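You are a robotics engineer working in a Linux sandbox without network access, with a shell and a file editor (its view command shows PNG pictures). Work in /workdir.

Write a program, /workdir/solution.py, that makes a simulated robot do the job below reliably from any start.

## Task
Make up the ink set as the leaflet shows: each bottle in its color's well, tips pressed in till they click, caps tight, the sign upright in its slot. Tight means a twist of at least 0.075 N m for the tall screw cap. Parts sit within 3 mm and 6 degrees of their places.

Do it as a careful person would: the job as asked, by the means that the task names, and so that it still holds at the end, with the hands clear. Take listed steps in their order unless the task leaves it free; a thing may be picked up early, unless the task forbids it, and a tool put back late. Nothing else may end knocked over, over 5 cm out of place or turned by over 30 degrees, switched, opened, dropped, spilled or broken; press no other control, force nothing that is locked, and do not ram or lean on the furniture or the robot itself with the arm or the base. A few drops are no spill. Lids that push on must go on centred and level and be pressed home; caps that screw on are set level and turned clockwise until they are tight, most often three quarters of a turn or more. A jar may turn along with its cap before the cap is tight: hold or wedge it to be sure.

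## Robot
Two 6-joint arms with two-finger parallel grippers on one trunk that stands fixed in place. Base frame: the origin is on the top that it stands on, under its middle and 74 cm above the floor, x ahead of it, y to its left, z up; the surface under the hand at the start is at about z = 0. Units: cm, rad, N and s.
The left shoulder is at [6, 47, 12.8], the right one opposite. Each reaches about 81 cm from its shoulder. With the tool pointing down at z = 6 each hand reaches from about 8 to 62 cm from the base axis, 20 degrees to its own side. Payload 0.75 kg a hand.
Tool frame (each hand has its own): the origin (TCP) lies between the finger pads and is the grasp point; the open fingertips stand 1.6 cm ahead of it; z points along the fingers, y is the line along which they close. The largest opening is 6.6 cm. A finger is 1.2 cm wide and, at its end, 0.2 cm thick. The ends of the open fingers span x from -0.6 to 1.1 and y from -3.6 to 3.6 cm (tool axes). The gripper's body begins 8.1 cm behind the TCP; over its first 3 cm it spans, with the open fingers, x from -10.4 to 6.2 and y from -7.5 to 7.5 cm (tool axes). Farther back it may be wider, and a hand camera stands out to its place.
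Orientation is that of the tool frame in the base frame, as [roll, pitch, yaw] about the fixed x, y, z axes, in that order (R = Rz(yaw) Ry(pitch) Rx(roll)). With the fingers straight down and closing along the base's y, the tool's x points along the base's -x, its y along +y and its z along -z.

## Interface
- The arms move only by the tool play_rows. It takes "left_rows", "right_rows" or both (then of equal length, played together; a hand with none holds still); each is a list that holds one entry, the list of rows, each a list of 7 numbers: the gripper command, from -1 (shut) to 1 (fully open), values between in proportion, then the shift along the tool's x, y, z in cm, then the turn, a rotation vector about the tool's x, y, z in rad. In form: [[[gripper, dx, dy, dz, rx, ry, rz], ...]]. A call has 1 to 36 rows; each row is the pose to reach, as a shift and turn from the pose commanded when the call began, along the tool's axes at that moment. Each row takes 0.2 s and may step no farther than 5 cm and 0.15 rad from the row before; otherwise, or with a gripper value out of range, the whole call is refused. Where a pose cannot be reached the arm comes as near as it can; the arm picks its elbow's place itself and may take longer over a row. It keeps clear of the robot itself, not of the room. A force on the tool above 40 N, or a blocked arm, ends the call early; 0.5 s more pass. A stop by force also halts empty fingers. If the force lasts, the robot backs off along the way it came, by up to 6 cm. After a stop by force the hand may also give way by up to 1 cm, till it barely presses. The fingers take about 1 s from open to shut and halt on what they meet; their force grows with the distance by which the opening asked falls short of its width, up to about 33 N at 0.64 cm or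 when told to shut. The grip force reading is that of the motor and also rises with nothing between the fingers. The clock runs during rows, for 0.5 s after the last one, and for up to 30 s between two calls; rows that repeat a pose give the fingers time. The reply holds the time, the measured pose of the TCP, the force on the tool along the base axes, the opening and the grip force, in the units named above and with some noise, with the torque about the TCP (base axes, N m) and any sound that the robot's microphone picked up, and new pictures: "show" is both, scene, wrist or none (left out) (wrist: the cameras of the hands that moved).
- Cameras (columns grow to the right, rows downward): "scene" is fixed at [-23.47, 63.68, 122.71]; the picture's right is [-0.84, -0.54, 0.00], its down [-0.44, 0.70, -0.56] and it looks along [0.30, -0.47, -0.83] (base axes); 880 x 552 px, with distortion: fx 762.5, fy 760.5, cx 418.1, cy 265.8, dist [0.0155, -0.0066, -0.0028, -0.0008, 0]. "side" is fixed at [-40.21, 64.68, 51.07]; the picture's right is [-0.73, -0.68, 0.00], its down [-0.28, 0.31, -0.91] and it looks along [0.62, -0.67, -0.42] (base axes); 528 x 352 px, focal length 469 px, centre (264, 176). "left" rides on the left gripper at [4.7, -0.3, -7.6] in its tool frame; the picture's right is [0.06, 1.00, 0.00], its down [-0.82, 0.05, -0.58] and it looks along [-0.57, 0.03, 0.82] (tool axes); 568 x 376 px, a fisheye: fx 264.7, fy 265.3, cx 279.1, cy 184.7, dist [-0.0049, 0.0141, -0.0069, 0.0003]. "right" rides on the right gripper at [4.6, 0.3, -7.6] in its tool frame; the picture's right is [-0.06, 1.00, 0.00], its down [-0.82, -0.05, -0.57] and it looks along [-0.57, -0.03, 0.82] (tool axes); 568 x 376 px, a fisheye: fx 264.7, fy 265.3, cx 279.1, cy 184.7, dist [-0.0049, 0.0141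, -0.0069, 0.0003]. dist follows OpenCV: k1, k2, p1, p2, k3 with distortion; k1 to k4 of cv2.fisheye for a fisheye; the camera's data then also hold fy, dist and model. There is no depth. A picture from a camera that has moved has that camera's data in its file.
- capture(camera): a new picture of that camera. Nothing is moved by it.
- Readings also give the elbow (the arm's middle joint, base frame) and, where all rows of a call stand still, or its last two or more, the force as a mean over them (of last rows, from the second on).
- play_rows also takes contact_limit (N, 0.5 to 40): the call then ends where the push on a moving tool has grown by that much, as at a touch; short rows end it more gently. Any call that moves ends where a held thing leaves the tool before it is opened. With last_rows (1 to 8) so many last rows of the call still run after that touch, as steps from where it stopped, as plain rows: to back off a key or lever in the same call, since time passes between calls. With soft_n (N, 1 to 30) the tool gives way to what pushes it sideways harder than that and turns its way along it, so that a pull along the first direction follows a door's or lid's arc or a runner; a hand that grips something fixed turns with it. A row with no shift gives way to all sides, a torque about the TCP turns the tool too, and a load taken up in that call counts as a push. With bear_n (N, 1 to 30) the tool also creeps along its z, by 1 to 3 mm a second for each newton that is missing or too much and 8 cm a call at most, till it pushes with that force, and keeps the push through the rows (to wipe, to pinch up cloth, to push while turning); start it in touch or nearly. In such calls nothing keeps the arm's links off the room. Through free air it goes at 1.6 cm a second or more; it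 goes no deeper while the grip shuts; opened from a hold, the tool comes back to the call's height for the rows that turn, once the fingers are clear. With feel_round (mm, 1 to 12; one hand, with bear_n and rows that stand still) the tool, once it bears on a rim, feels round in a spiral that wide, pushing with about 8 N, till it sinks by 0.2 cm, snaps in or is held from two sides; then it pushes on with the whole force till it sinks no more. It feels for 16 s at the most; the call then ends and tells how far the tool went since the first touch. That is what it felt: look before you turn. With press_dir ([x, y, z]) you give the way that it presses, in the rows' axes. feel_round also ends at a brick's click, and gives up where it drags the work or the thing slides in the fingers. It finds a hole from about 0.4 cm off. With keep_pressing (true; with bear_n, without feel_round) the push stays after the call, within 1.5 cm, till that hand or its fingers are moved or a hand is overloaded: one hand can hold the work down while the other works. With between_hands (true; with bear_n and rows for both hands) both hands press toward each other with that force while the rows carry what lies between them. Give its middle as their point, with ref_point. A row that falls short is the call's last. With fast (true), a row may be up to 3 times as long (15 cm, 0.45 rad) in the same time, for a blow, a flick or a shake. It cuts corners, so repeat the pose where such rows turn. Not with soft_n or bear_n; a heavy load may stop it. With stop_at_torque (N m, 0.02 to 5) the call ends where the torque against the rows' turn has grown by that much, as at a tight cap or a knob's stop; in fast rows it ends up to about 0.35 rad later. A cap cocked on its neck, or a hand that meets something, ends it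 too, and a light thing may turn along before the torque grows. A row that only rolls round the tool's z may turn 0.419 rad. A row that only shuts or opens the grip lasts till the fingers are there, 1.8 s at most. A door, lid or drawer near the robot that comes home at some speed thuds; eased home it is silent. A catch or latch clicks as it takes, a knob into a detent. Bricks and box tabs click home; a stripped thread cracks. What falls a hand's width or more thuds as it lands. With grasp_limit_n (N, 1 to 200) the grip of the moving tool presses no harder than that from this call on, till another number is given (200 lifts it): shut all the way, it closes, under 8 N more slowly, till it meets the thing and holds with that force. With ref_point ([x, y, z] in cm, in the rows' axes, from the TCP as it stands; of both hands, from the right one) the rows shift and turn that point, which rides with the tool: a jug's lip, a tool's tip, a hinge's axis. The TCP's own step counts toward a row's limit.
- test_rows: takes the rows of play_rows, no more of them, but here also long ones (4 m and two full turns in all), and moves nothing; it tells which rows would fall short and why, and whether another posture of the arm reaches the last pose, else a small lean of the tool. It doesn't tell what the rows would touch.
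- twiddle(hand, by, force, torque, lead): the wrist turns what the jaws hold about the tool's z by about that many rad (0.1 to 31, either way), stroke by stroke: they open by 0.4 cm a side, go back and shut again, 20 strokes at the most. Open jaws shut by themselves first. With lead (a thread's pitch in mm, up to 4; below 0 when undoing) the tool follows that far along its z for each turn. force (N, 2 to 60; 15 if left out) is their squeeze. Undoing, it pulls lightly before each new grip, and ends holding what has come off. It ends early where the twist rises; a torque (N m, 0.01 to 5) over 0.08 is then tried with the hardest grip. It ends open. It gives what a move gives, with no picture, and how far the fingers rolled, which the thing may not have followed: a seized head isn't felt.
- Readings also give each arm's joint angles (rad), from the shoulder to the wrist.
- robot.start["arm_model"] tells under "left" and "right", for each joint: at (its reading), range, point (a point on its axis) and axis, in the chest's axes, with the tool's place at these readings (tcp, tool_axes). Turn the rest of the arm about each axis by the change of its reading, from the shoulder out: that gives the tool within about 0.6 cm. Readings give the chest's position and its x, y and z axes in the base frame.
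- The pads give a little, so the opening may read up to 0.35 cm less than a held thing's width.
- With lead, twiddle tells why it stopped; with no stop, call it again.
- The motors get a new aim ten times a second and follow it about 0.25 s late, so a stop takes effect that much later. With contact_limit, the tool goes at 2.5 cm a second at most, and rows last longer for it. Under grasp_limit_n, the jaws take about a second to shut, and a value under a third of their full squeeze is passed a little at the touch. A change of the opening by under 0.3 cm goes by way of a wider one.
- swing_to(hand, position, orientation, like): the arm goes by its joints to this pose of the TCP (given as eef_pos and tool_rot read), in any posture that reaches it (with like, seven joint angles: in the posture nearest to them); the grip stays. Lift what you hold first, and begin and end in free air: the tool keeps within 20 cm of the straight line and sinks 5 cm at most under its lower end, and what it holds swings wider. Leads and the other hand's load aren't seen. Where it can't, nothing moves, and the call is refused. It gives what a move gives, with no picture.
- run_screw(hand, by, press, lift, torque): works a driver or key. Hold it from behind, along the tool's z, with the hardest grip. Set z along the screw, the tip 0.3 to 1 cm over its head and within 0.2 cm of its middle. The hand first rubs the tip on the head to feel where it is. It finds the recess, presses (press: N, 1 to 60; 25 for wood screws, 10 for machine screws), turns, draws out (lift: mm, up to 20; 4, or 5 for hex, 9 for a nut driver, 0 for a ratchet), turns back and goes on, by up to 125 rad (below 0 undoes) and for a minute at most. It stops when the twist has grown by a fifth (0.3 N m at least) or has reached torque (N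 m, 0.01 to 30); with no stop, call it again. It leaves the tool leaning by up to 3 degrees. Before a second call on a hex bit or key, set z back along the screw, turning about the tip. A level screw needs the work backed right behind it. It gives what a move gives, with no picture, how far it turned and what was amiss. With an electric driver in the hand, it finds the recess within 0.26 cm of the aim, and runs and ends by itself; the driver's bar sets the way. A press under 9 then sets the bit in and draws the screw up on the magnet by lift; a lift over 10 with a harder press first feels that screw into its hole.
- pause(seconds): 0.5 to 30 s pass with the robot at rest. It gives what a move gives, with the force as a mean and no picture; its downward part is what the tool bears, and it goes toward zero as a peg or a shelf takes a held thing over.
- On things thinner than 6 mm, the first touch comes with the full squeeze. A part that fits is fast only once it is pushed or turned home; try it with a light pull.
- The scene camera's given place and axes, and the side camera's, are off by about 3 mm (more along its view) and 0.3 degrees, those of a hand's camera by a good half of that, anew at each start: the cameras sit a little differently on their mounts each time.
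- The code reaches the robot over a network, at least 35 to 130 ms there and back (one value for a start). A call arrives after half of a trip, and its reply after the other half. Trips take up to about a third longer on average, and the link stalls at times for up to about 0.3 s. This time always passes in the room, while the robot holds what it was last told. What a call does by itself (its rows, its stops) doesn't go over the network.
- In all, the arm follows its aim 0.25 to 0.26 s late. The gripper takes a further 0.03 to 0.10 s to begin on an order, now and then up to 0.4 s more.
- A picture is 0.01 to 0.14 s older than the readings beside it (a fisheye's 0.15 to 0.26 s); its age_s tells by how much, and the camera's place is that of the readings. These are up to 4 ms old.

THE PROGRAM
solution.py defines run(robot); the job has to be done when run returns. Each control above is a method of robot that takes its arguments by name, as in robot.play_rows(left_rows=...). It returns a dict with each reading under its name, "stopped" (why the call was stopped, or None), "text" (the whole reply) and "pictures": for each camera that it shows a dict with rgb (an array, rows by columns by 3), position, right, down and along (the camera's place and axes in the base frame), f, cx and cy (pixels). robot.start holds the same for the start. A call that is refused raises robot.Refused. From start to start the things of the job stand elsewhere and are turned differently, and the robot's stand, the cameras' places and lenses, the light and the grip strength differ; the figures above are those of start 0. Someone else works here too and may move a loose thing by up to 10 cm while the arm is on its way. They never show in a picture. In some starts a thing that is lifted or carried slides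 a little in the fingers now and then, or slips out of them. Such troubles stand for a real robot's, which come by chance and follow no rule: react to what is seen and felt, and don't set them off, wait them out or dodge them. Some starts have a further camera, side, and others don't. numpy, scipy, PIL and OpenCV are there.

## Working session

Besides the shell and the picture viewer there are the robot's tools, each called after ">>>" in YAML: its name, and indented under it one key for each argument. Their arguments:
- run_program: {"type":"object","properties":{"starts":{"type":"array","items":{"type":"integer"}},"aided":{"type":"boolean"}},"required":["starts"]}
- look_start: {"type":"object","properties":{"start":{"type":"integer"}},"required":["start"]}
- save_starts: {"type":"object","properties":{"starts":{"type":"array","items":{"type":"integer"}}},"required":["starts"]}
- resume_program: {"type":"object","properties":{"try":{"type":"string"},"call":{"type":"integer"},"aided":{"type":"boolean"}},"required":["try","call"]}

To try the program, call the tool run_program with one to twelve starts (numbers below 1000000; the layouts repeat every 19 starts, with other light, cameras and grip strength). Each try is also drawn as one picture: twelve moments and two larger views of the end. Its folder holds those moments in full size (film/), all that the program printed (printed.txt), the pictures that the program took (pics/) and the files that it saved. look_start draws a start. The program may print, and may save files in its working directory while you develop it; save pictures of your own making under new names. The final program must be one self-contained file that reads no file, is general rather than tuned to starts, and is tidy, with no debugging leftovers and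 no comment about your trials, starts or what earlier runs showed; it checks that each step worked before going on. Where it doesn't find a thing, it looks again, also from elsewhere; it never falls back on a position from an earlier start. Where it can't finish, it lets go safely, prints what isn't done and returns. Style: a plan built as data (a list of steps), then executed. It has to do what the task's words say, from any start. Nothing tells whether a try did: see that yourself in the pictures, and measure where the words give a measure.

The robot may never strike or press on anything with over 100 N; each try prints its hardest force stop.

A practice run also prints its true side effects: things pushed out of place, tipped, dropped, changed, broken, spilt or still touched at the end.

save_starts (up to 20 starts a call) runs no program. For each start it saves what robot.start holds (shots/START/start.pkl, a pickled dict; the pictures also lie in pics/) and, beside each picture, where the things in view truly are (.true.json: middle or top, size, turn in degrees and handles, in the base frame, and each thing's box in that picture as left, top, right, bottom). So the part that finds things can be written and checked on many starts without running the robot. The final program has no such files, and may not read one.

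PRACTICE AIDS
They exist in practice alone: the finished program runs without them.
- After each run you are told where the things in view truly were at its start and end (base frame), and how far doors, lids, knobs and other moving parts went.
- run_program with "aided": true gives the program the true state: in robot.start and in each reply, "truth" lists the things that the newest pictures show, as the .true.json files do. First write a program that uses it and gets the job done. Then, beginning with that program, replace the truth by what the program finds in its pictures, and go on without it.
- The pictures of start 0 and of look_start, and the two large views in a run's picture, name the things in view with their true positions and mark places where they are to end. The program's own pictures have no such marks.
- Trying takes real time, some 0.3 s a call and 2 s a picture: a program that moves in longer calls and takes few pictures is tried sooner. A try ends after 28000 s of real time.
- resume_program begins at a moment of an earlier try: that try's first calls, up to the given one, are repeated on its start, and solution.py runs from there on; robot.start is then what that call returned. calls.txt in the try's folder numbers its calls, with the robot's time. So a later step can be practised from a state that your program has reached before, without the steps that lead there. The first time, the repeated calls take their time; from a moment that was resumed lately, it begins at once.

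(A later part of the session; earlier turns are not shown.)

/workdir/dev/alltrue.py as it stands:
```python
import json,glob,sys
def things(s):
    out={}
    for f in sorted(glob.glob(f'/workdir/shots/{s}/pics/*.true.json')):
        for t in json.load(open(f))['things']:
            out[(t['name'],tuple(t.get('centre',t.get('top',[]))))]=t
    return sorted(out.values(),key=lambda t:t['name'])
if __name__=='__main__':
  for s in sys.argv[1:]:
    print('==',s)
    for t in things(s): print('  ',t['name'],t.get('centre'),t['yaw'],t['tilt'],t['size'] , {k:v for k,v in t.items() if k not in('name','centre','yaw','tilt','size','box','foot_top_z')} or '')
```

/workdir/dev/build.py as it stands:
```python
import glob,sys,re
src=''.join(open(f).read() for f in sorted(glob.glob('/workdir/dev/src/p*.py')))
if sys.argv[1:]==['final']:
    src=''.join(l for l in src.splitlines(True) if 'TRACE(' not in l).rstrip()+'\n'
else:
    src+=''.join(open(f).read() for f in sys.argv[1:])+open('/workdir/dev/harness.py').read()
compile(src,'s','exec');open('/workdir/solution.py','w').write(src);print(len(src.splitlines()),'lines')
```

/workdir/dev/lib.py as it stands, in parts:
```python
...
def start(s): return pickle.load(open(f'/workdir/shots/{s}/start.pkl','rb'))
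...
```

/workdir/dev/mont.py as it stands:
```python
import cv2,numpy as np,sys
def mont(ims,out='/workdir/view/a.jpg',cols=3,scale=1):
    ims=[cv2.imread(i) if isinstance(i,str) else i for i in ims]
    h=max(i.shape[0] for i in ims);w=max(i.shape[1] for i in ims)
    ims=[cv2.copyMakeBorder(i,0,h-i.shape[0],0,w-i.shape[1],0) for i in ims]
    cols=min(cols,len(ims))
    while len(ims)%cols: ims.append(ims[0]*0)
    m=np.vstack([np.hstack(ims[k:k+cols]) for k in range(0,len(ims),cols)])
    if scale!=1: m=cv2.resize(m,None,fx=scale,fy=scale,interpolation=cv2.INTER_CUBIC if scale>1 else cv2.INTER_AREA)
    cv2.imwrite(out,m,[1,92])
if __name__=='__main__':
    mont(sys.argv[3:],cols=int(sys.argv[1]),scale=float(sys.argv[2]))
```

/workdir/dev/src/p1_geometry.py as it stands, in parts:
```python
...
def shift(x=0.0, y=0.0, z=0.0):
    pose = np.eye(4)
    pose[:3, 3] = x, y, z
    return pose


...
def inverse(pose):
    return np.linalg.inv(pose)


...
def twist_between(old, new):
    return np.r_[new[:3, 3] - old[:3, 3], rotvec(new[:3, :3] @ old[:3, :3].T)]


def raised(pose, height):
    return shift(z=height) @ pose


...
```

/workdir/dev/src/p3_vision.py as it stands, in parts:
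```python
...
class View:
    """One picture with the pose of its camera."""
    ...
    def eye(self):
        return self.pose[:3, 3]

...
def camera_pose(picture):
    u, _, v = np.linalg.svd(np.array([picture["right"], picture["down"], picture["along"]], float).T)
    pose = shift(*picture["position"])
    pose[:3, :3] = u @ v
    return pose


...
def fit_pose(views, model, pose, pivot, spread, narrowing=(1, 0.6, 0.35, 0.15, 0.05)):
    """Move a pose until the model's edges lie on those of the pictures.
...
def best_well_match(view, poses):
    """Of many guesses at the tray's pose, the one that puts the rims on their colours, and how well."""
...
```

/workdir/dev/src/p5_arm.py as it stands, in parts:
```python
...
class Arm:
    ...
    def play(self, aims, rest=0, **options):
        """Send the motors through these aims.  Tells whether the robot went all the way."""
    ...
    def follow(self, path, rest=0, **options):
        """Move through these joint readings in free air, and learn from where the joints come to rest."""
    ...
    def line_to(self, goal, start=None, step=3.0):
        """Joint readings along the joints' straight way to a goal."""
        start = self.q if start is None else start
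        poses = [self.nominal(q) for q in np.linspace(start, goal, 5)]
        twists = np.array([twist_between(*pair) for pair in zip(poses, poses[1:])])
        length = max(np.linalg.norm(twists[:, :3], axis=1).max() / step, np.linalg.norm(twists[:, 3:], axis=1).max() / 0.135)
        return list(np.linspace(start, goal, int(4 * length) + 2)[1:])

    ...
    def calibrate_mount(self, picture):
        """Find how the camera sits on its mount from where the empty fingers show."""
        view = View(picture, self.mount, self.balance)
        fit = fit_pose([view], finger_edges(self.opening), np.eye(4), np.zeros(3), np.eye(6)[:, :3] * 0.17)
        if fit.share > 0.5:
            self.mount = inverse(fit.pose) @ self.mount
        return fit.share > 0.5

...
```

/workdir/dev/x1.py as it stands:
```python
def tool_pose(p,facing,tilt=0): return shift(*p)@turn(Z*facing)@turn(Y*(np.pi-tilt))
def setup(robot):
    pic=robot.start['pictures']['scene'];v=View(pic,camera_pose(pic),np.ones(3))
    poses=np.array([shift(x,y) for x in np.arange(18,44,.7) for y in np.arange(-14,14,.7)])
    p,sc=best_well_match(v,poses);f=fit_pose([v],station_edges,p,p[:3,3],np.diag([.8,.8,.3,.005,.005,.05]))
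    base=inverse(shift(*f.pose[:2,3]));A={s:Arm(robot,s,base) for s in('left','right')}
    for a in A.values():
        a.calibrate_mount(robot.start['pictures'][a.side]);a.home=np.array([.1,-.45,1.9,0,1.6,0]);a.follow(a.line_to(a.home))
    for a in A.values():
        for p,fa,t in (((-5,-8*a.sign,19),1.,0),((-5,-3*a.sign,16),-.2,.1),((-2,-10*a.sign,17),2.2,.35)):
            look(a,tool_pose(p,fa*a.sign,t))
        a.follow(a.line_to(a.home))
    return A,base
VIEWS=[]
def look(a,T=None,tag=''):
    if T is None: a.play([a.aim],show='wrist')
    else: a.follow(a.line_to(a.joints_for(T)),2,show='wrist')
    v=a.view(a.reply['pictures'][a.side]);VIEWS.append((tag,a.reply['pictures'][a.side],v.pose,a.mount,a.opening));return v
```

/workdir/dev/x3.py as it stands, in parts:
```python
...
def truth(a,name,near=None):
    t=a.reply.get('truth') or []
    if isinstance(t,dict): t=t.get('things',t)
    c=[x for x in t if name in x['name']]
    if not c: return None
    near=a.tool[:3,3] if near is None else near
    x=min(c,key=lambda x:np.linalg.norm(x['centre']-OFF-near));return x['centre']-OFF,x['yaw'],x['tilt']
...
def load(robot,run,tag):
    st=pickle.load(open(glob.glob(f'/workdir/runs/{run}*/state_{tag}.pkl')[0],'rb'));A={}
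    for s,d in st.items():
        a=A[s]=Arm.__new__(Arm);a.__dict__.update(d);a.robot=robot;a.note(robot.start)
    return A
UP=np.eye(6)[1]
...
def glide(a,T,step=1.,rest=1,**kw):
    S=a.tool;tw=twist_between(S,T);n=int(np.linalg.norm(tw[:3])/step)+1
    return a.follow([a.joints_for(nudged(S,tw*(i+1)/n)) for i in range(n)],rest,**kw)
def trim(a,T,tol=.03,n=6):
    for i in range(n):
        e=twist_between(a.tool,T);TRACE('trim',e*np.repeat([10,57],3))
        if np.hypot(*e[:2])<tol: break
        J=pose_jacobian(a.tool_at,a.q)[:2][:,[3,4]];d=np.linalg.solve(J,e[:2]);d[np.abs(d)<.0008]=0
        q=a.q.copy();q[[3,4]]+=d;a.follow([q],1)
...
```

>>> resume_program:
  try: "012_start8"
  call: 104
  aided: true

```text
start 8: the program crashed; ended at 229 s after 2 calls; force stops 0; side effects: none; picture: runs/015_start8/film.png
truly, at the start (base frame, cm): square red bottle middle [36.4, 14.7, 4.3], turned 8.0 degrees; square orange bottle middle [31.3, 34.6, 3.1], turned 18.0 degrees; square yellow bottle middle [35.7, 27.1, 4.3], turned 73.0 degrees; square green bottle middle [43.4, 27.6, 4.3], turned -150.0 degrees; square blue bottle middle [23.7, 10.7, 4.3], turned -5.0 degrees; square purple bottle middle [47.6, 36.1, 3.1], turned 37.0 degrees; rainbow sign middle [48.7, 0.0, 7.5], turned -90.0 degrees; dropper tip middle [50.5, -6.9, 2.8], turned -164.0 degrees; tall screw cap middle [27.7, -29.3, 3.3], turned 54.0 degrees; dropper tip middle [15.6, -28.5, 1.6], turned -177.0 degrees; tall screw cap middle [39.0, -35.0, 2.1], turned -179.0 degrees; dropper tip middle [34.1, -28.0, 2.8], turned -109.0 degrees; tall screw cap middle [23.3, -25.7, 3.3], turned 6.0 degrees; dropper tip middle [24.3, -35.0, 1.6], turned 149.0 degrees; tall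 screw cap middle [18.9, -33.0, 2.1], turned -71.0 degrees; dropper tip middle [35.4, -23.8, 2.8], turned 131.0 degrees
truly, at the end (base frame, cm): square red bottle middle [36.4, 14.7, 4.3], turned 8.0 degrees; square orange bottle middle [31.1, 0.0, 6.3], turned 0.0 degrees; square yellow bottle middle [35.7, 27.1, 4.3], turned 73.0 degrees; square green bottle middle [43.4, 27.6, 4.3], turned -150.0 degrees; square blue bottle middle [23.7, 10.7, 4.3], turned -5.0 degrees; square purple bottle middle [47.6, 36.1, 3.1], turned 37.0 degrees; rainbow sign middle [48.6, 0.0, 7.4], turned -90.0 degrees; dropper tip middle [50.5, -6.9, 2.8], turned -164.0 degrees; tall screw cap middle [27.7, -29.3, 3.3], turned 54.0 degrees; dropper tip middle [15.6, -28.5, 1.6], turned -177.0 degrees; tall screw cap middle [39.0, -35.0, 2.1], turned -179.0 degrees; dropper tip middle [34.1, -28.0, 2.8], turned -109.0 degrees; tall screw cap middle [23.3, -25.8, 3.3], turned 6.0 degrees; tall screw cap middle [18.9, -33.0, 2.1], turned -71.0 degrees; dropper tip middle [31.1, 0.0, 10.3], turned 129.0 degrees; tall screw cap middle [31.1, 0.0, 10.7], turned 89.0 degrees
1 tw [ 2.86  0.35 56.61 -0.77  0.62 95.54] F [-4.8, -12.4, -6.3] open 6.58 0.0  the force on the tool changed by as much as was asked; the commanded pose is now the measured one 
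{'stopped': 'the force on the tool changed by as much as was asked; the commanded pose is now the measured one', 't': 225.7, 'stops so far': '2, the hardest at 41 N', 'fingers rolled': 4.189, 'strokes': 2} [ 1.1   0.76  0.54 -0.05  1.86  3.06]
2 tw [ 2.78  0.78 61.63 -0.59  0.09 95.21] F [2.4, 6.0, 3.5] open 0.0 25.4  the jaws are shut, and hold nothing 
{'stopped': 'the jaws are shut, and hold nothing', 't': 228.6, 'stops so far': '2, the hardest at 41 N', 'fingers rolled': 0.0, 'strokes': 0} [ 1.1   0.76  0.53 -0.05  1.87  3.06]
real 25 cpu 0
Traceback (most recent call last):
  File "solution.py", line 606, in run
    try: _run(_rec)
         ~~~~^^^^^^
  File "solution.py", line 579, in run
    glide(R,raised(R.tool,4),1,show='wrist');tell(R,'up','cap');tell(R,'up','orange')
    ~~~~~^^^^^^^^^^^^^^^^^^^^^^^^^^^^^^^^^^^
  File "solution.py", line 563, in glide
    return a.follow([a.joints_for(nudged(S,tw*(i+1)/n)) for i in range(n)],rest,**kw)
           ~~~~~~~~^^^^^^^^^^^^^^^^^^^^^^^^^^^^^^^^^^^^^^^^^^^^^^^^^^^^^^^^^^^^^^^^^^
  File "solution.py", line 465, in follow
    rising, falling = self.slack(q)
                      ~~~~~~~~~~^^^
  File "solution.py", line 424, in slack
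    stretch = np.sin(q[SHOULDER] + 0.2) + np.sin(q[SHOULDER] + q[ELBOW])
                     ~^^^^^^^^^^
TypeError: 'NoneType' object is not subscriptable
```

```bash
cd /workdir/dev; cat > x5.py <<'E'
def run(robot):
    A=load(robot,'014','i');L,R=A['left'],A['right'];Q=R.Q;E=np.eye(6)[5];q0=R.q[5]
    def rep(t): print(t,round(R.q[5]-q0,3),'lag',round((R.aim[5]-R.q[5])*1000),twist_between(Q,R.tool)[:3]*10,R.reply['right_wrist_torque'][2],R.reply['right_wrist_force'][2],R.opening,R.reply.get('heard',''),R.reply['stopped'],R.reply['t'])
    rep('0')
    for k in range(3):
        if not R.play([R.aim+E*.12*i for i in range(1,13)],0,stop_at_torque=.12): break
        rep('run')
    rep('stop')
    for i in range(6):
        R.play([R.aim+E*.02],1);rep(i)
E
python build.py x1.py x3.py x5.py
```

```text
610 lines
```

>>> resume_program:
  try: "014_start8"
  call: 210
  aided: true

```text
start 8: the program ran to its end; ended at 339 s after 9 calls; force stops 0; side effects: inks cap4 is still touched; picture: runs/016_start8/film.png
truly, at the start (base frame, cm): square red bottle middle [36.4, 14.7, 4.3], turned 8.0 degrees; square orange bottle middle [31.3, 34.6, 3.1], turned 18.0 degrees; square yellow bottle middle [35.7, 27.1, 4.3], turned 73.0 degrees; square green bottle middle [43.4, 27.6, 4.3], turned -150.0 degrees; square blue bottle middle [23.7, 10.7, 4.3], turned -5.0 degrees; square purple bottle middle [47.6, 36.1, 3.1], turned 37.0 degrees; rainbow sign middle [48.7, 0.0, 7.5], turned -90.0 degrees; dropper tip middle [50.5, -6.9, 2.8], turned -164.0 degrees; tall screw cap middle [27.7, -29.3, 3.3], turned 54.0 degrees; dropper tip middle [15.6, -28.5, 1.6], turned -177.0 degrees; tall screw cap middle [39.0, -35.0, 2.1], turned -179.0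 degrees; dropper tip middle [34.1, -28.0, 2.8], turned -109.0 degrees; tall screw cap middle [23.3, -25.7, 3.3], turned 6.0 degrees; dropper tip middle [24.3, -35.0, 1.6], turned 149.0 degrees; tall screw cap middle [18.9, -33.0, 2.1], turned -71.0 degrees; dropper tip middle [35.4, -23.8, 2.8], turned 131.0 degrees
truly, at the end (base frame, cm): square red bottle middle [36.4, 14.7, 4.3], turned 8.0 degrees; square orange bottle middle [31.0, 0.0, 6.3], turned -3.0 degrees; square yellow bottle middle [35.7, 27.1, 4.3], turned 73.0 degrees; square green bottle middle [43.4, 27.6, 4.3], turned -150.0 degrees; square blue bottle middle [23.7, 10.7, 4.3], turned -5.0 degrees; square purple bottle middle [47.6, 36.1, 3.1], turned 37.0 degrees; rainbow sign middle [48.5, 0.0, 7.4], turned -90.0 degrees; dropper tip middle [50.5, -6.9, 2.8], turned -164.0 degrees; tall screw cap middle [27.7, -29.3, 3.3], turned 54.0 degrees; dropper tip middle [15.6, -28.5, 1.6], turned -177.0 degrees; tall screw cap middle [39.0, -35.0, 2.1], turned -179.0 degrees; dropper tip middle [34.1, -28.0, 2.8], turned -109.0 degrees; tall screw cap middle [23.3, -25.7, 3.3], turned 6.0 degrees; dropper tip middle [24.3, -35.0, 1.6], turned 149.0 degrees; tall screw cap middle [18.9, -33.0, 2.1], turned -71.0 degrees; tall screw cap middle [31.0, 0.1, 10.3], turned -35.0 degrees
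0 0.0 lag -3 [  0.58   0.4  -11.91] 0.02 4.7 2.29  None 324.9
run 1.426 lag 10 [  0.48   0.5  -12.52] 0.03 9.0 2.29  None 327.9
run 2.869 lag 7 [  0.93   0.74 -13.1 ] 0.02 6.7 2.29  None 330.9
stop 3.414 lag 0 [  0.92   0.92 -13.22] 0.04 -0.3 2.29  stopped in row 6 (right hand): the torque grew by the amount asked; the commanded pose is now the measured one 333.0
0 3.418 lag 16 [  0.83   0.91 -13.13] 0.17 5.2 2.29  None 334.0
1 3.425 lag 29 [  0.81   0.86 -13.24] 0.36 4.8 2.29  None 335.0
2 3.437 lag 37 [  0.82   0.86 -13.15] 0.46 3.5 2.29  None 336.0
3 3.455 lag 39 [  0.61   0.86 -13.17] 0.49 -0.3 2.3  None 337.0
4 3.473 lag 41 [  0.63   1.15 -13.15] 0.48 -0.9 2.3  None 337.9
5 3.503 lag 31 [  0.3    0.92 -13.08] 0.46 0.8 2.32  None 338.9
real 36 cpu 1
```

```bash
cd /workdir/dev; cat > x5.py <<'E'
def run(robot):
    A=load(robot,'006','d');L,R=A['left'],A['right']
    for d in ((.1,0),(-.15,0),(0,.2),(0,-.2),(.25,0),(-.25,0),(0,.3),(0,-.3),(.4,0),(0,0)):
        R.play([R.aim],show='wrist');b=truth(R,'orange')[0]
        Q=shift(*b[:2],9.4)@inverse(R.H);T=shift(*d)@Q
        glide(R,raised(T,.4),.5);trim(R,T,.05,3);e=twist_between(Q,R.tool)[:3]*10
        q=R.q+UP*(e[2]/10+.4)/53;R.follow(list(np.linspace(R.q,q,5)[1:]));R.play([R.aim+UP*.015],1,show='wrist')
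        print(d,e,twist_between(Q,R.tool)[:3]*10,R.reply['right_wrist_force'][2],truth(R,'tip'),truth(R,'orange'),R.reply.get('heard',''))
        glide(R,raised(Q,.8),.5)
E
python build.py x1.py x3.py x5.py
```

```text
609 lines
```

>>> resume_program:
  try: "006_start8"
  call: 59
  aided: true

```text
start 8: the program ran to its end; ended at 187 s after 69 calls; force stops 0; side effects: inks tip4 is still touched; picture: runs/017_start8/film.png
truly, at the start (base frame, cm): square red bottle middle [36.4, 14.7, 4.3], turned 8.0 degrees; square orange bottle middle [31.3, 34.6, 3.1], turned 18.0 degrees; square yellow bottle middle [35.7, 27.1, 4.3], turned 73.0 degrees; square green bottle middle [43.4, 27.6, 4.3], turned -150.0 degrees; square blue bottle middle [23.7, 10.7, 4.3], turned -5.0 degrees; square purple bottle middle [47.6, 36.1, 3.1], turned 37.0 degrees; rainbow sign middle [48.7, 0.0, 7.5], turned -90.0 degrees; dropper tip middle [50.5, -6.9, 2.8], turned -164.0 degrees; tall screw cap middle [27.7, -29.3, 3.3], turned 54.0 degrees; dropper tip middle [15.6, -28.5, 1.6], turned -177.0 degrees; tall screw cap middle [39.0, -35.0, 2.1], turned -179.0 degrees; dropper tip middle [34.1, -28.0, 2.8], turned -109.0 degrees; tall screw cap middle [23.3, -25.7, 3.3], turned 6.0 degrees; dropper tip middle [24.3, -35.0, 1.6], turned 149.0 degrees; tall screw cap middle [18.9, -33.0, 2.1], turned -71.0 degrees; dropper tip middle [35.4, -23.8, 2.8], turned 131.0 degrees
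truly, at the end (base frame, cm): square red bottle middle [36.4, 14.7, 4.3], turned 8.0 degrees; square orange bottle middle [30.9, -0.2, 7.1], turned 0.0 degrees; square yellow bottle middle [35.7, 27.1, 4.3], turned 73.0 degrees; square green bottle middle [43.4, 27.6, 4.3], turned -150.0 degrees; square blue bottle middle [23.7, 10.7, 4.3], turned -5.0 degrees; square purple bottle middle [47.6, 36.1, 3.1], turned 37.0 degrees; rainbow sign middle [48.5, 0.0, 7.4], turned -90.0 degrees; dropper tip middle [50.5, -6.9, 2.8], turned -164.0 degrees; tall screw cap middle [27.7, -29.3, 3.3], turned 54.0 degrees; dropper tip middle [15.6, -28.5, 1.6], turned -177.0 degrees; tall screw cap middle [39.0, -35.0, 2.1], turned -179.0 degrees; dropper tip middle [34.1, -28.0, 2.8], turned -109.0 degrees; tall screw cap middle [23.3, -25.8, 3.3], turned 6.0 degrees; tall screw cap middle [18.9, -33.0, 2.1], turned -71.0 degrees; dropper tip middle [30.9, -0.4, 11.6], turned 129.0 degrees; tall screw cap middle [40.0, -23.5, 3.3], turned 180.0 degrees
(0.1, 0) [ 1.24 -0.18  3.93] [ 0.93  0.64 -2.91] 4.6 (array([-3.34, -0.1 , 10.8 ]), 130.0, 1) (array([-3.34, -0.1 ,  6.3 ]), 0.0, 0) 
(-0.15, 0) [-1.3  -0.28  6.05] [ 0.28 -0.06 -3.24] 4.1 (array([-3.44,  0.  , 10.7 ]), 130.0, 0) (array([-3.44,  0.  ,  6.3 ]), 0.0, 0) 
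(0, 0.2) [0.19 2.31 3.36] [-0.8   2.07 -2.71] 5.4 (array([-3.44,  0.2 , 10.8 ]), 130.0, 1) (array([-3.44,  0.1 ,  6.3 ]), 0.0, 2) 
(0, -0.2) [-0.42 -2.16  5.72] [-0.36 -0.59 -2.25] 2.3 (array([-3.34, -0.3 , 10.8 ]), 130.0, 1) (array([-3.44, -0.1 ,  6.3 ]), 0.0, 3) 
(0.25, 0) [ 3.68 -0.25  2.66] [ 2.66  0.57 -2.9 ] 6.1 (array([-3.04, -0.1 , 10.8 ]), 130.0, 1) (array([-3.24, -0.1 ,  6.4 ]), 0.0, 3) 
(-0.25, 0) [-2.65  0.05  4.34] [-3.78  0.95 -2.71] 6.8 (array([-3.84, -0.1 , 10.8 ]), 129.0, 1) (array([-3.64, -0.1 ,  6.4 ]), 0.0, 5) 
(0, 0.3) [-0.14  3.3   1.85] [-0.02  4.56 -2.96] 5.3 (array([-3.44,  0.2 , 10.8 ]), 130.0, 1) (array([-3.44,  0.1 ,  6.3 ]), 0.0, 3) 
(0, -0.3) [-0.12 -3.27  2.44] [ 0.48 -4.06 -2.72] 5.4 (array([-3.34, -0.5 , 10.8 ]), 130.0, 1) (array([-3.34, -0.3 ,  6.4 ]), 0.0, 6) 
(0.4, 0) [ 3.89 -0.5   3.33] [ 3.15  0.44 -2.64] 6.1 (array([-3.14, -0.2 , 10.8 ]), 130.0, 1) (array([-3.24, -0.1 ,  6.4 ]), 0.0, 3) 
(0, 0) [0.01 0.15 4.77] [-0.39 -1.22 -2.  ] 7.9 (array([-3.44, -0.3 , 10.9 ]), 130.0, 1) (array([-3.44, -0.2 ,  6.4 ]), 0.0, 3) 
real 191 cpu 1
```

```bash
cd /workdir/dev; cat > x5.py <<'E'
def run(robot):
    A=load(robot,'006','b');R=A['left'];R.play([R.aim],show='wrist')
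    H=inverse(R.tool)@shift(*truth(R,'orange')[0])@shift(z=-3.1)
    for d in ((.1,0),(-.15,0),(0,.15),(0,-.15),(0,.2),(0,-.2),(.2,0),(-.2,0),(0,.3),(0,-.3),(.3,0),(-.3,0),(0,0)):
        Q=shift(-3.4,0,4.7)@inverse(H);T=shift(*d)@Q
        glide(R,raised(T,.5),.5);trim(R,T,.05,3);e=twist_between(Q,R.tool)[:3]*10
        q=R.q+UP*(e[2]/10+.4)/53;R.follow(list(np.linspace(R.q,q,5)[1:]));R.play([R.aim+UP*.015],1,show='wrist')
        print(d,e,twist_between(Q,R.tool)[:3]*10,R.reply['left_wrist_force'][2],truth(R,'orange'),R.reply.get('heard',''))
        glide(R,raised(Q,.8),.5)
E
python build.py x1.py x3.py x5.py
```

```text
609 lines
```

>>> resume_program:
  try: "006_start8"
  call: 24
  aided: true

```text
start 8: the program ran to its end; ended at 153 s after 79 calls; force stops 0; side effects: inks orange is still touched; picture: runs/018_start8/film.png
truly, at the start (base frame, cm): square red bottle middle [36.4, 14.7, 4.3], turned 8.0 degrees; square orange bottle middle [31.3, 34.6, 3.1], turned 18.0 degrees; square yellow bottle middle [35.7, 27.1, 4.3], turned 73.0 degrees; square green bottle middle [43.4, 27.6, 4.3], turned -150.0 degrees; square blue bottle middle [23.7, 10.7, 4.3], turned -5.0 degrees; square purple bottle middle [47.6, 36.1, 3.1], turned 37.0 degrees; rainbow sign middle [48.7, 0.0, 7.5], turned -90.0 degrees; dropper tip middle [50.5, -6.9, 2.8], turned -164.0 degrees; tall screw cap middle [27.7, -29.3, 3.3], turned 54.0 degrees; dropper tip middle [15.6, -28.5, 1.6], turned -177.0 degrees; tall screw cap middle [39.0, -35.0, 2.1], turned -179.0 degrees; dropper tip middle [34.1, -28.0, 2.8], turned -109.0 degrees; tall screw cap middle [23.3, -25.7, 3.3], turned 6.0 degrees; dropper tip middle [24.3, -35.0, 1.6], turned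 149.0 degrees; tall screw cap middle [18.9, -33.0, 2.1], turned -71.0 degrees; dropper tip middle [35.4, -23.8, 2.8], turned 131.0 degrees
truly, at the end (base frame, cm): square red bottle middle [36.4, 14.7, 4.3], turned 8.0 degrees; square orange bottle middle [31.1, 0.1, 8.5], turned 0.0 degrees; square yellow bottle middle [35.7, 27.1, 4.3], turned 73.0 degrees; square green bottle middle [43.4, 27.6, 4.3], turned -150.0 degrees; square blue bottle middle [23.7, 10.7, 4.3], turned -5.0 degrees; square purple bottle middle [47.6, 36.1, 3.1], turned 37.0 degrees; rainbow sign middle [48.6, 0.0, 7.5], turned -90.0 degrees; dropper tip middle [50.5, -6.9, 2.8], turned -164.0 degrees; tall screw cap middle [27.7, -29.3, 3.3], turned 54.0 degrees; dropper tip middle [15.6, -28.5, 1.6], turned -177.0 degrees; tall screw cap middle [39.0, -35.0, 2.1], turned -179.0 degrees; dropper tip middle [34.1, -28.0, 2.8], turned -109.0 degrees; tall screw cap middle [23.3, -25.7, 3.3], turned 6.0 degrees; dropper tip middle [24.3, -35.0, 1.6], turned 149.0 degrees; tall screw cap middle [18.9, -33.0, 2.1], turned -71.0 degrees; dropper tip middle [35.4, -23.8, 2.8], turned 131.0 degrees
(0.1, 0) [0.61 0.12 2.97] [ -0.48   0.03 -10.81] 3.2 (array([-3.44,  0.  ,  6.8 ]), 0.0, 2) 
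(-0.15, 0) [-1.96  0.6   3.85] [ -1.19   0.01 -10.42] 1.0 (array([-3.44,  0.  ,  6.8 ]), 0.0, 1) 
(0, 0.15) [0.25 0.96 6.2 ] [-1.27  0.51 -2.61] 6.6 (array([-3.54,  0.1 ,  7.6 ]), 0.0, 0) 
(0, -0.15) [ 0.23 -1.41  6.12] [-0.58  0.22 -8.65] 4.7 (array([-3.44,  0.  ,  7.  ]), 0.0, 1) 
(0, 0.2) [0.19 2.31 5.09] [-0.37  1.28 -2.24] 7.8 (array([-3.44,  0.1 ,  7.6 ]), 0.0, 0) 
(0, -0.2) [-0.33 -2.3   2.6 ] [ 0.55 -3.56  0.47] 8.7 (array([-3.34, -0.3 ,  7.9 ]), 0.0, 0) 
(0.2, 0) [ 1.56  0.38 -0.2 ] [ 0.06 -0.56 -2.21] 11.0 (array([-3.34,  0.  ,  7.6 ]), 0.0, 0) 
(-0.2, 0) [-1.54  0.18  7.18] [ -1.46   0.48 -12.32] -0.7 (array([-3.54,  0.1 ,  6.6 ]), 1.0, 2) 
(0, 0.3) [-1.21  3.3   5.56] [-2.31  1.94 -1.85] 7.7 (array([-3.64,  0.2 ,  7.7 ]), 0.0, 1) 
(0, -0.3) [ 0.11 -2.61  3.28] [ 0.38 -3.51  0.58] 9.2 (array([-3.34, -0.4 ,  7.9 ]), 0.0, 0) 
(0.3, 0) [ 3.1  -0.51  7.41] [ -0.5    0.62 -11.9 ] 2.3 (array([-3.44,  0.1 ,  6.7 ]), 0.0, 2) 
(-0.3, 0) [-3.43 -0.14  4.55] [-1.37  0.65 -9.91] 2.6 (array([-3.54,  0.1 ,  6.9 ]), 0.0, 1) 
(0, 0) [-0.01 -0.34  4.47] [ -1.13   0.67 -12.43] 2.0 (array([-3.44,  0.1 ,  6.6 ]), 0.0, 1) 
real 139 cpu 1
```

```bash
cd /workdir/dev; cat > x5.py <<'E'
def run(robot):
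    A=load(robot,'006','d');L,R=A['left'],A['right']
    for d in ((0,.5),(.4,0),(0,-.35),(-.3,0),(0,.3),(.25,0),(0,-.25),(-.2,0),(0,.2),(.15,0),(0,-.15),(0,0)):
        R.play([R.aim],show='wrist');b=truth(R,'orange')[0]
        Q=shift(*b[:2],9.4)@inverse(R.H);T=shift(*d)@Q
        glide(R,raised(T,.4),.5);trim(R,T,.05,3);e=twist_between(Q,R.tool)[:3]*10
        q=R.q+UP*(e[2]/10+.4)/53;R.follow(list(np.linspace(R.q,q,5)[1:]));R.play([R.aim+UP*.015],1,show='wrist')
        print(d,e,twist_between(Q,R.tool)[:3]*10,R.reply['right_wrist_force'][2],truth(R,'tip'),truth(R,'orange'),R.reply.get('heard',''))
        if twist_between(Q,R.tool)[2]<-.2: break
        glide(R,raised(Q,.8),.5)
E
python build.py x1.py x3.py x5.py
```

```text
610 lines
```

>>> resume_program:
  try: "006_start8"
  call: 59
  aided: true

```text
start 8: the program ran to its end; ended at 146 s after 31 calls; force stops 0; side effects: inks tip4 is still touched; picture: runs/019_start8/film.png
truly, at the start (base frame, cm): square red bottle middle [36.4, 14.7, 4.3], turned 8.0 degrees; square orange bottle middle [31.3, 34.6, 3.1], turned 18.0 degrees; square yellow bottle middle [35.7, 27.1, 4.3], turned 73.0 degrees; square green bottle middle [43.4, 27.6, 4.3], turned -150.0 degrees; square blue bottle middle [23.7, 10.7, 4.3], turned -5.0 degrees; square purple bottle middle [47.6, 36.1, 3.1], turned 37.0 degrees; rainbow sign middle [48.7, 0.0, 7.5], turned -90.0 degrees; dropper tip middle [50.5, -6.9, 2.8], turned -164.0 degrees; tall screw cap middle [27.7, -29.3, 3.3], turned 54.0 degrees; dropper tip middle [15.6, -28.5, 1.6], turned -177.0 degrees; tall screw cap middle [39.0, -35.0, 2.1], turned -179.0 degrees; dropper tip middle [34.1, -28.0, 2.8], turned -109.0 degrees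; tall screw cap middle [23.3, -25.7, 3.3], turned 6.0 degrees; dropper tip middle [24.3, -35.0, 1.6], turned 149.0 degrees; tall screw cap middle [18.9, -33.0, 2.1], turned -71.0 degrees; dropper tip middle [35.4, -23.8, 2.8], turned 131.0 degrees
truly, at the end (base frame, cm): square red bottle middle [36.4, 14.7, 4.3], turned 8.0 degrees; square orange bottle middle [31.0, 0.0, 6.3], turned 0.0 degrees; square yellow bottle middle [35.7, 27.1, 4.3], turned 73.0 degrees; square green bottle middle [43.4, 27.6, 4.3], turned -150.0 degrees; square blue bottle middle [23.7, 10.7, 4.3], turned -5.0 degrees; square purple bottle middle [47.6, 36.1, 3.1], turned 37.0 degrees; rainbow sign middle [48.6, 0.0, 7.4], turned -90.0 degrees; dropper tip middle [50.5, -6.9, 2.8], turned -164.0 degrees; tall screw cap middle [27.7, -29.3, 3.3], turned 54.0 degrees; dropper tip middle [15.6, -28.5, 1.6], turned -177.0 degrees; tall screw cap middle [39.0, -35.0, 2.1], turned -179.0 degrees; dropper tip middle [34.1, -28.0, 2.8], turned -109.0 degrees; tall screw cap middle [23.3, -25.8, 3.3], turned 6.0 degrees; tall screw cap middle [18.9, -33.0, 2.1], turned -71.0 degrees; dropper tip middle [31.0, 0.1, 10.7], turned 130.0 degrees; tall screw cap middle [40.0, -23.5, 3.3], turned 180.0 degrees
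(0, 0.5) [1.34 5.13 4.11] [ 1.28  6.08 -0.57] 8.7 (array([-3.34,  0.5 , 11.  ]), 130.0, 0) (array([-3.44,  0.  ,  6.3 ]), 0.0, 0) 
(0.4, 0) [ 3.86 -0.46  2.29] [ 5.18  1.01 -0.81] 7.7 (array([-2.94,  0.  , 11.  ]), 130.0, 1) (array([-3.44, -0.1 ,  6.3 ]), 0.0, 0) 
(0, -0.35) [-1.11 -3.    4.68] [-0.92 -3.35 -1.05] 14.5 (array([-3.54, -0.5 , 11.  ]), 130.0, 1) (array([-3.44,  0.  ,  6.3 ]), 0.0, 0) 
(-0.3, 0) [-2.31  0.65  6.33] [-0.88  0.88 -3.55] 8.3 (array([-3.44,  0.1 , 10.7 ]), 130.0, 0) (array([-3.44,  0.  ,  6.3 ]), 0.0, 1) 
real 52 cpu 1
```

```bash
cd /workdir/dev; python - <<'E'
from lib import *
for s in range(19):
    T=things(s);print(s,len(T),[t['centre'][:2] for t in T if 'sign' in t['name']],[(t['name'].split()[-1],t['centre'][:2]) for t in T if t['tilt']>20])
E
cat > x5.py <<'E'
def run(robot):
    pic=robot.start['pictures']['scene'];v=View(pic,camera_pose(pic),np.ones(3))
    poses=np.array([shift(x,y) for x in np.arange(18,44,.7) for y in np.arange(-14,14,.7)])
    p,sc=best_well_match(v,poses);f=fit_pose([v],station_edges,p,p[:3,3],np.diag([.8,.8,.3,.005,.005,.05]))
    base=inverse(shift(*f.pose[:2,3]));A={s:Arm(robot,s,base) for s in('left','right')};D=[]
    for a in A.values():
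        a.calibrate_mount(robot.start['pictures'][a.side]);a.home=np.array([.1,-.45,1.9,0,1.6,0]);a.follow(a.line_to(a.home))
    F={n:robot.capture(camera=n)['pictures'][n] for n in('scene','side') if n in robot.start['pictures']}
    for a in A.values():
        s=a.sign
        P=[tool_pose(p,fa*s,t) for p,fa,t in (((-5,-8*s,19),1.,0),((-5,-3*s,17),-.2,.1),((-2,-10*s,18),2.2,.35))]
        P+=[base@tool_pose(p,fa*s,t) for p,fa,t in (((22,-28*s,19),2.9,0),((13,-27*s,19),-.2,0),((33,-30*s,19),-.1,0),((44,-38*s,19),1.4,0))]
        for T in P:
            look(a,T,a.side);D.append((a.side,a.q))
        a.follow(a.line_to(a.home))
    pickle.dump((VIEWS,D,F,base,{s:(a.errors,a.mount) for s,a in A.items()}),open('x.pkl','wb'))
E
python build.py x1.py x3.py x5.py
```

```text
0 16 [[43.7, 0.0]] [('tip', [52.4, -30.7]), ('bottle', [6.7, 27.1]), ('cap', [27.8, -35.3]), ('cap', [17.8, -35.1])]
1 16 [[48.7, -5.0]] [('tip', [45.7, -41.2]), ('bottle', [46.0, 30.8]), ('bottle', [12.0, 17.2])]
2 16 [[38.7, 5.0]] [('tip', [4.0, -25.7]), ('cap', [19.5, -29.8]), ('cap', [45.5, -19.6])]
3 16 [[48.7, 5.0]] [('bottle', [57.3, 38.1]), ('bottle', [36.7, 41.2])]
4 16 [[48.7, -5.0]] [('cap', [14.4, -21.9])]
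5 16 [[48.7, 5.0]] [('tip', [14.7, -24.2])]
6 16 [[48.7, 5.0]] [('cap', [17.5, -29.7])]
7 16 [[38.7, 0.0]] [('tip', [3.5, -29.1])]
8 16 [[48.7, 0.0]] []
9 16 [[43.7, 0.0]] [('tip', [34.0, -36.2])]
10 16 [[43.7, 5.0]] [('cap', [47.9, -29.6]), ('cap', [50.5, -22.8])]
11 16 [[38.7, 5.0]] [('bottle', [2.1, 21.5])]
12 16 [[48.7, 5.0]] []
13 16 [[38.7, 5.0]] [('bottle', [4.5, 29.9]), ('cap', [4.5, -17.7])]
14 16 [[38.7, 5.0]] [('bottle', [24.8, 40.1])]
15 16 [[48.7, 0.0]] []
16 16 [[43.7, 5.0]] []
17 16 [[38.7, 5.0]] [('bottle', [27.7, 41.5])]
18 16 [[43.7, 0.0]] [('bottle', [21.3, 36.3]), ('bottle', [9.0, 28.6]), ('bottle', [6.9, 14.1]), ('cap', [50.3, -29.6])]
616 lines
```

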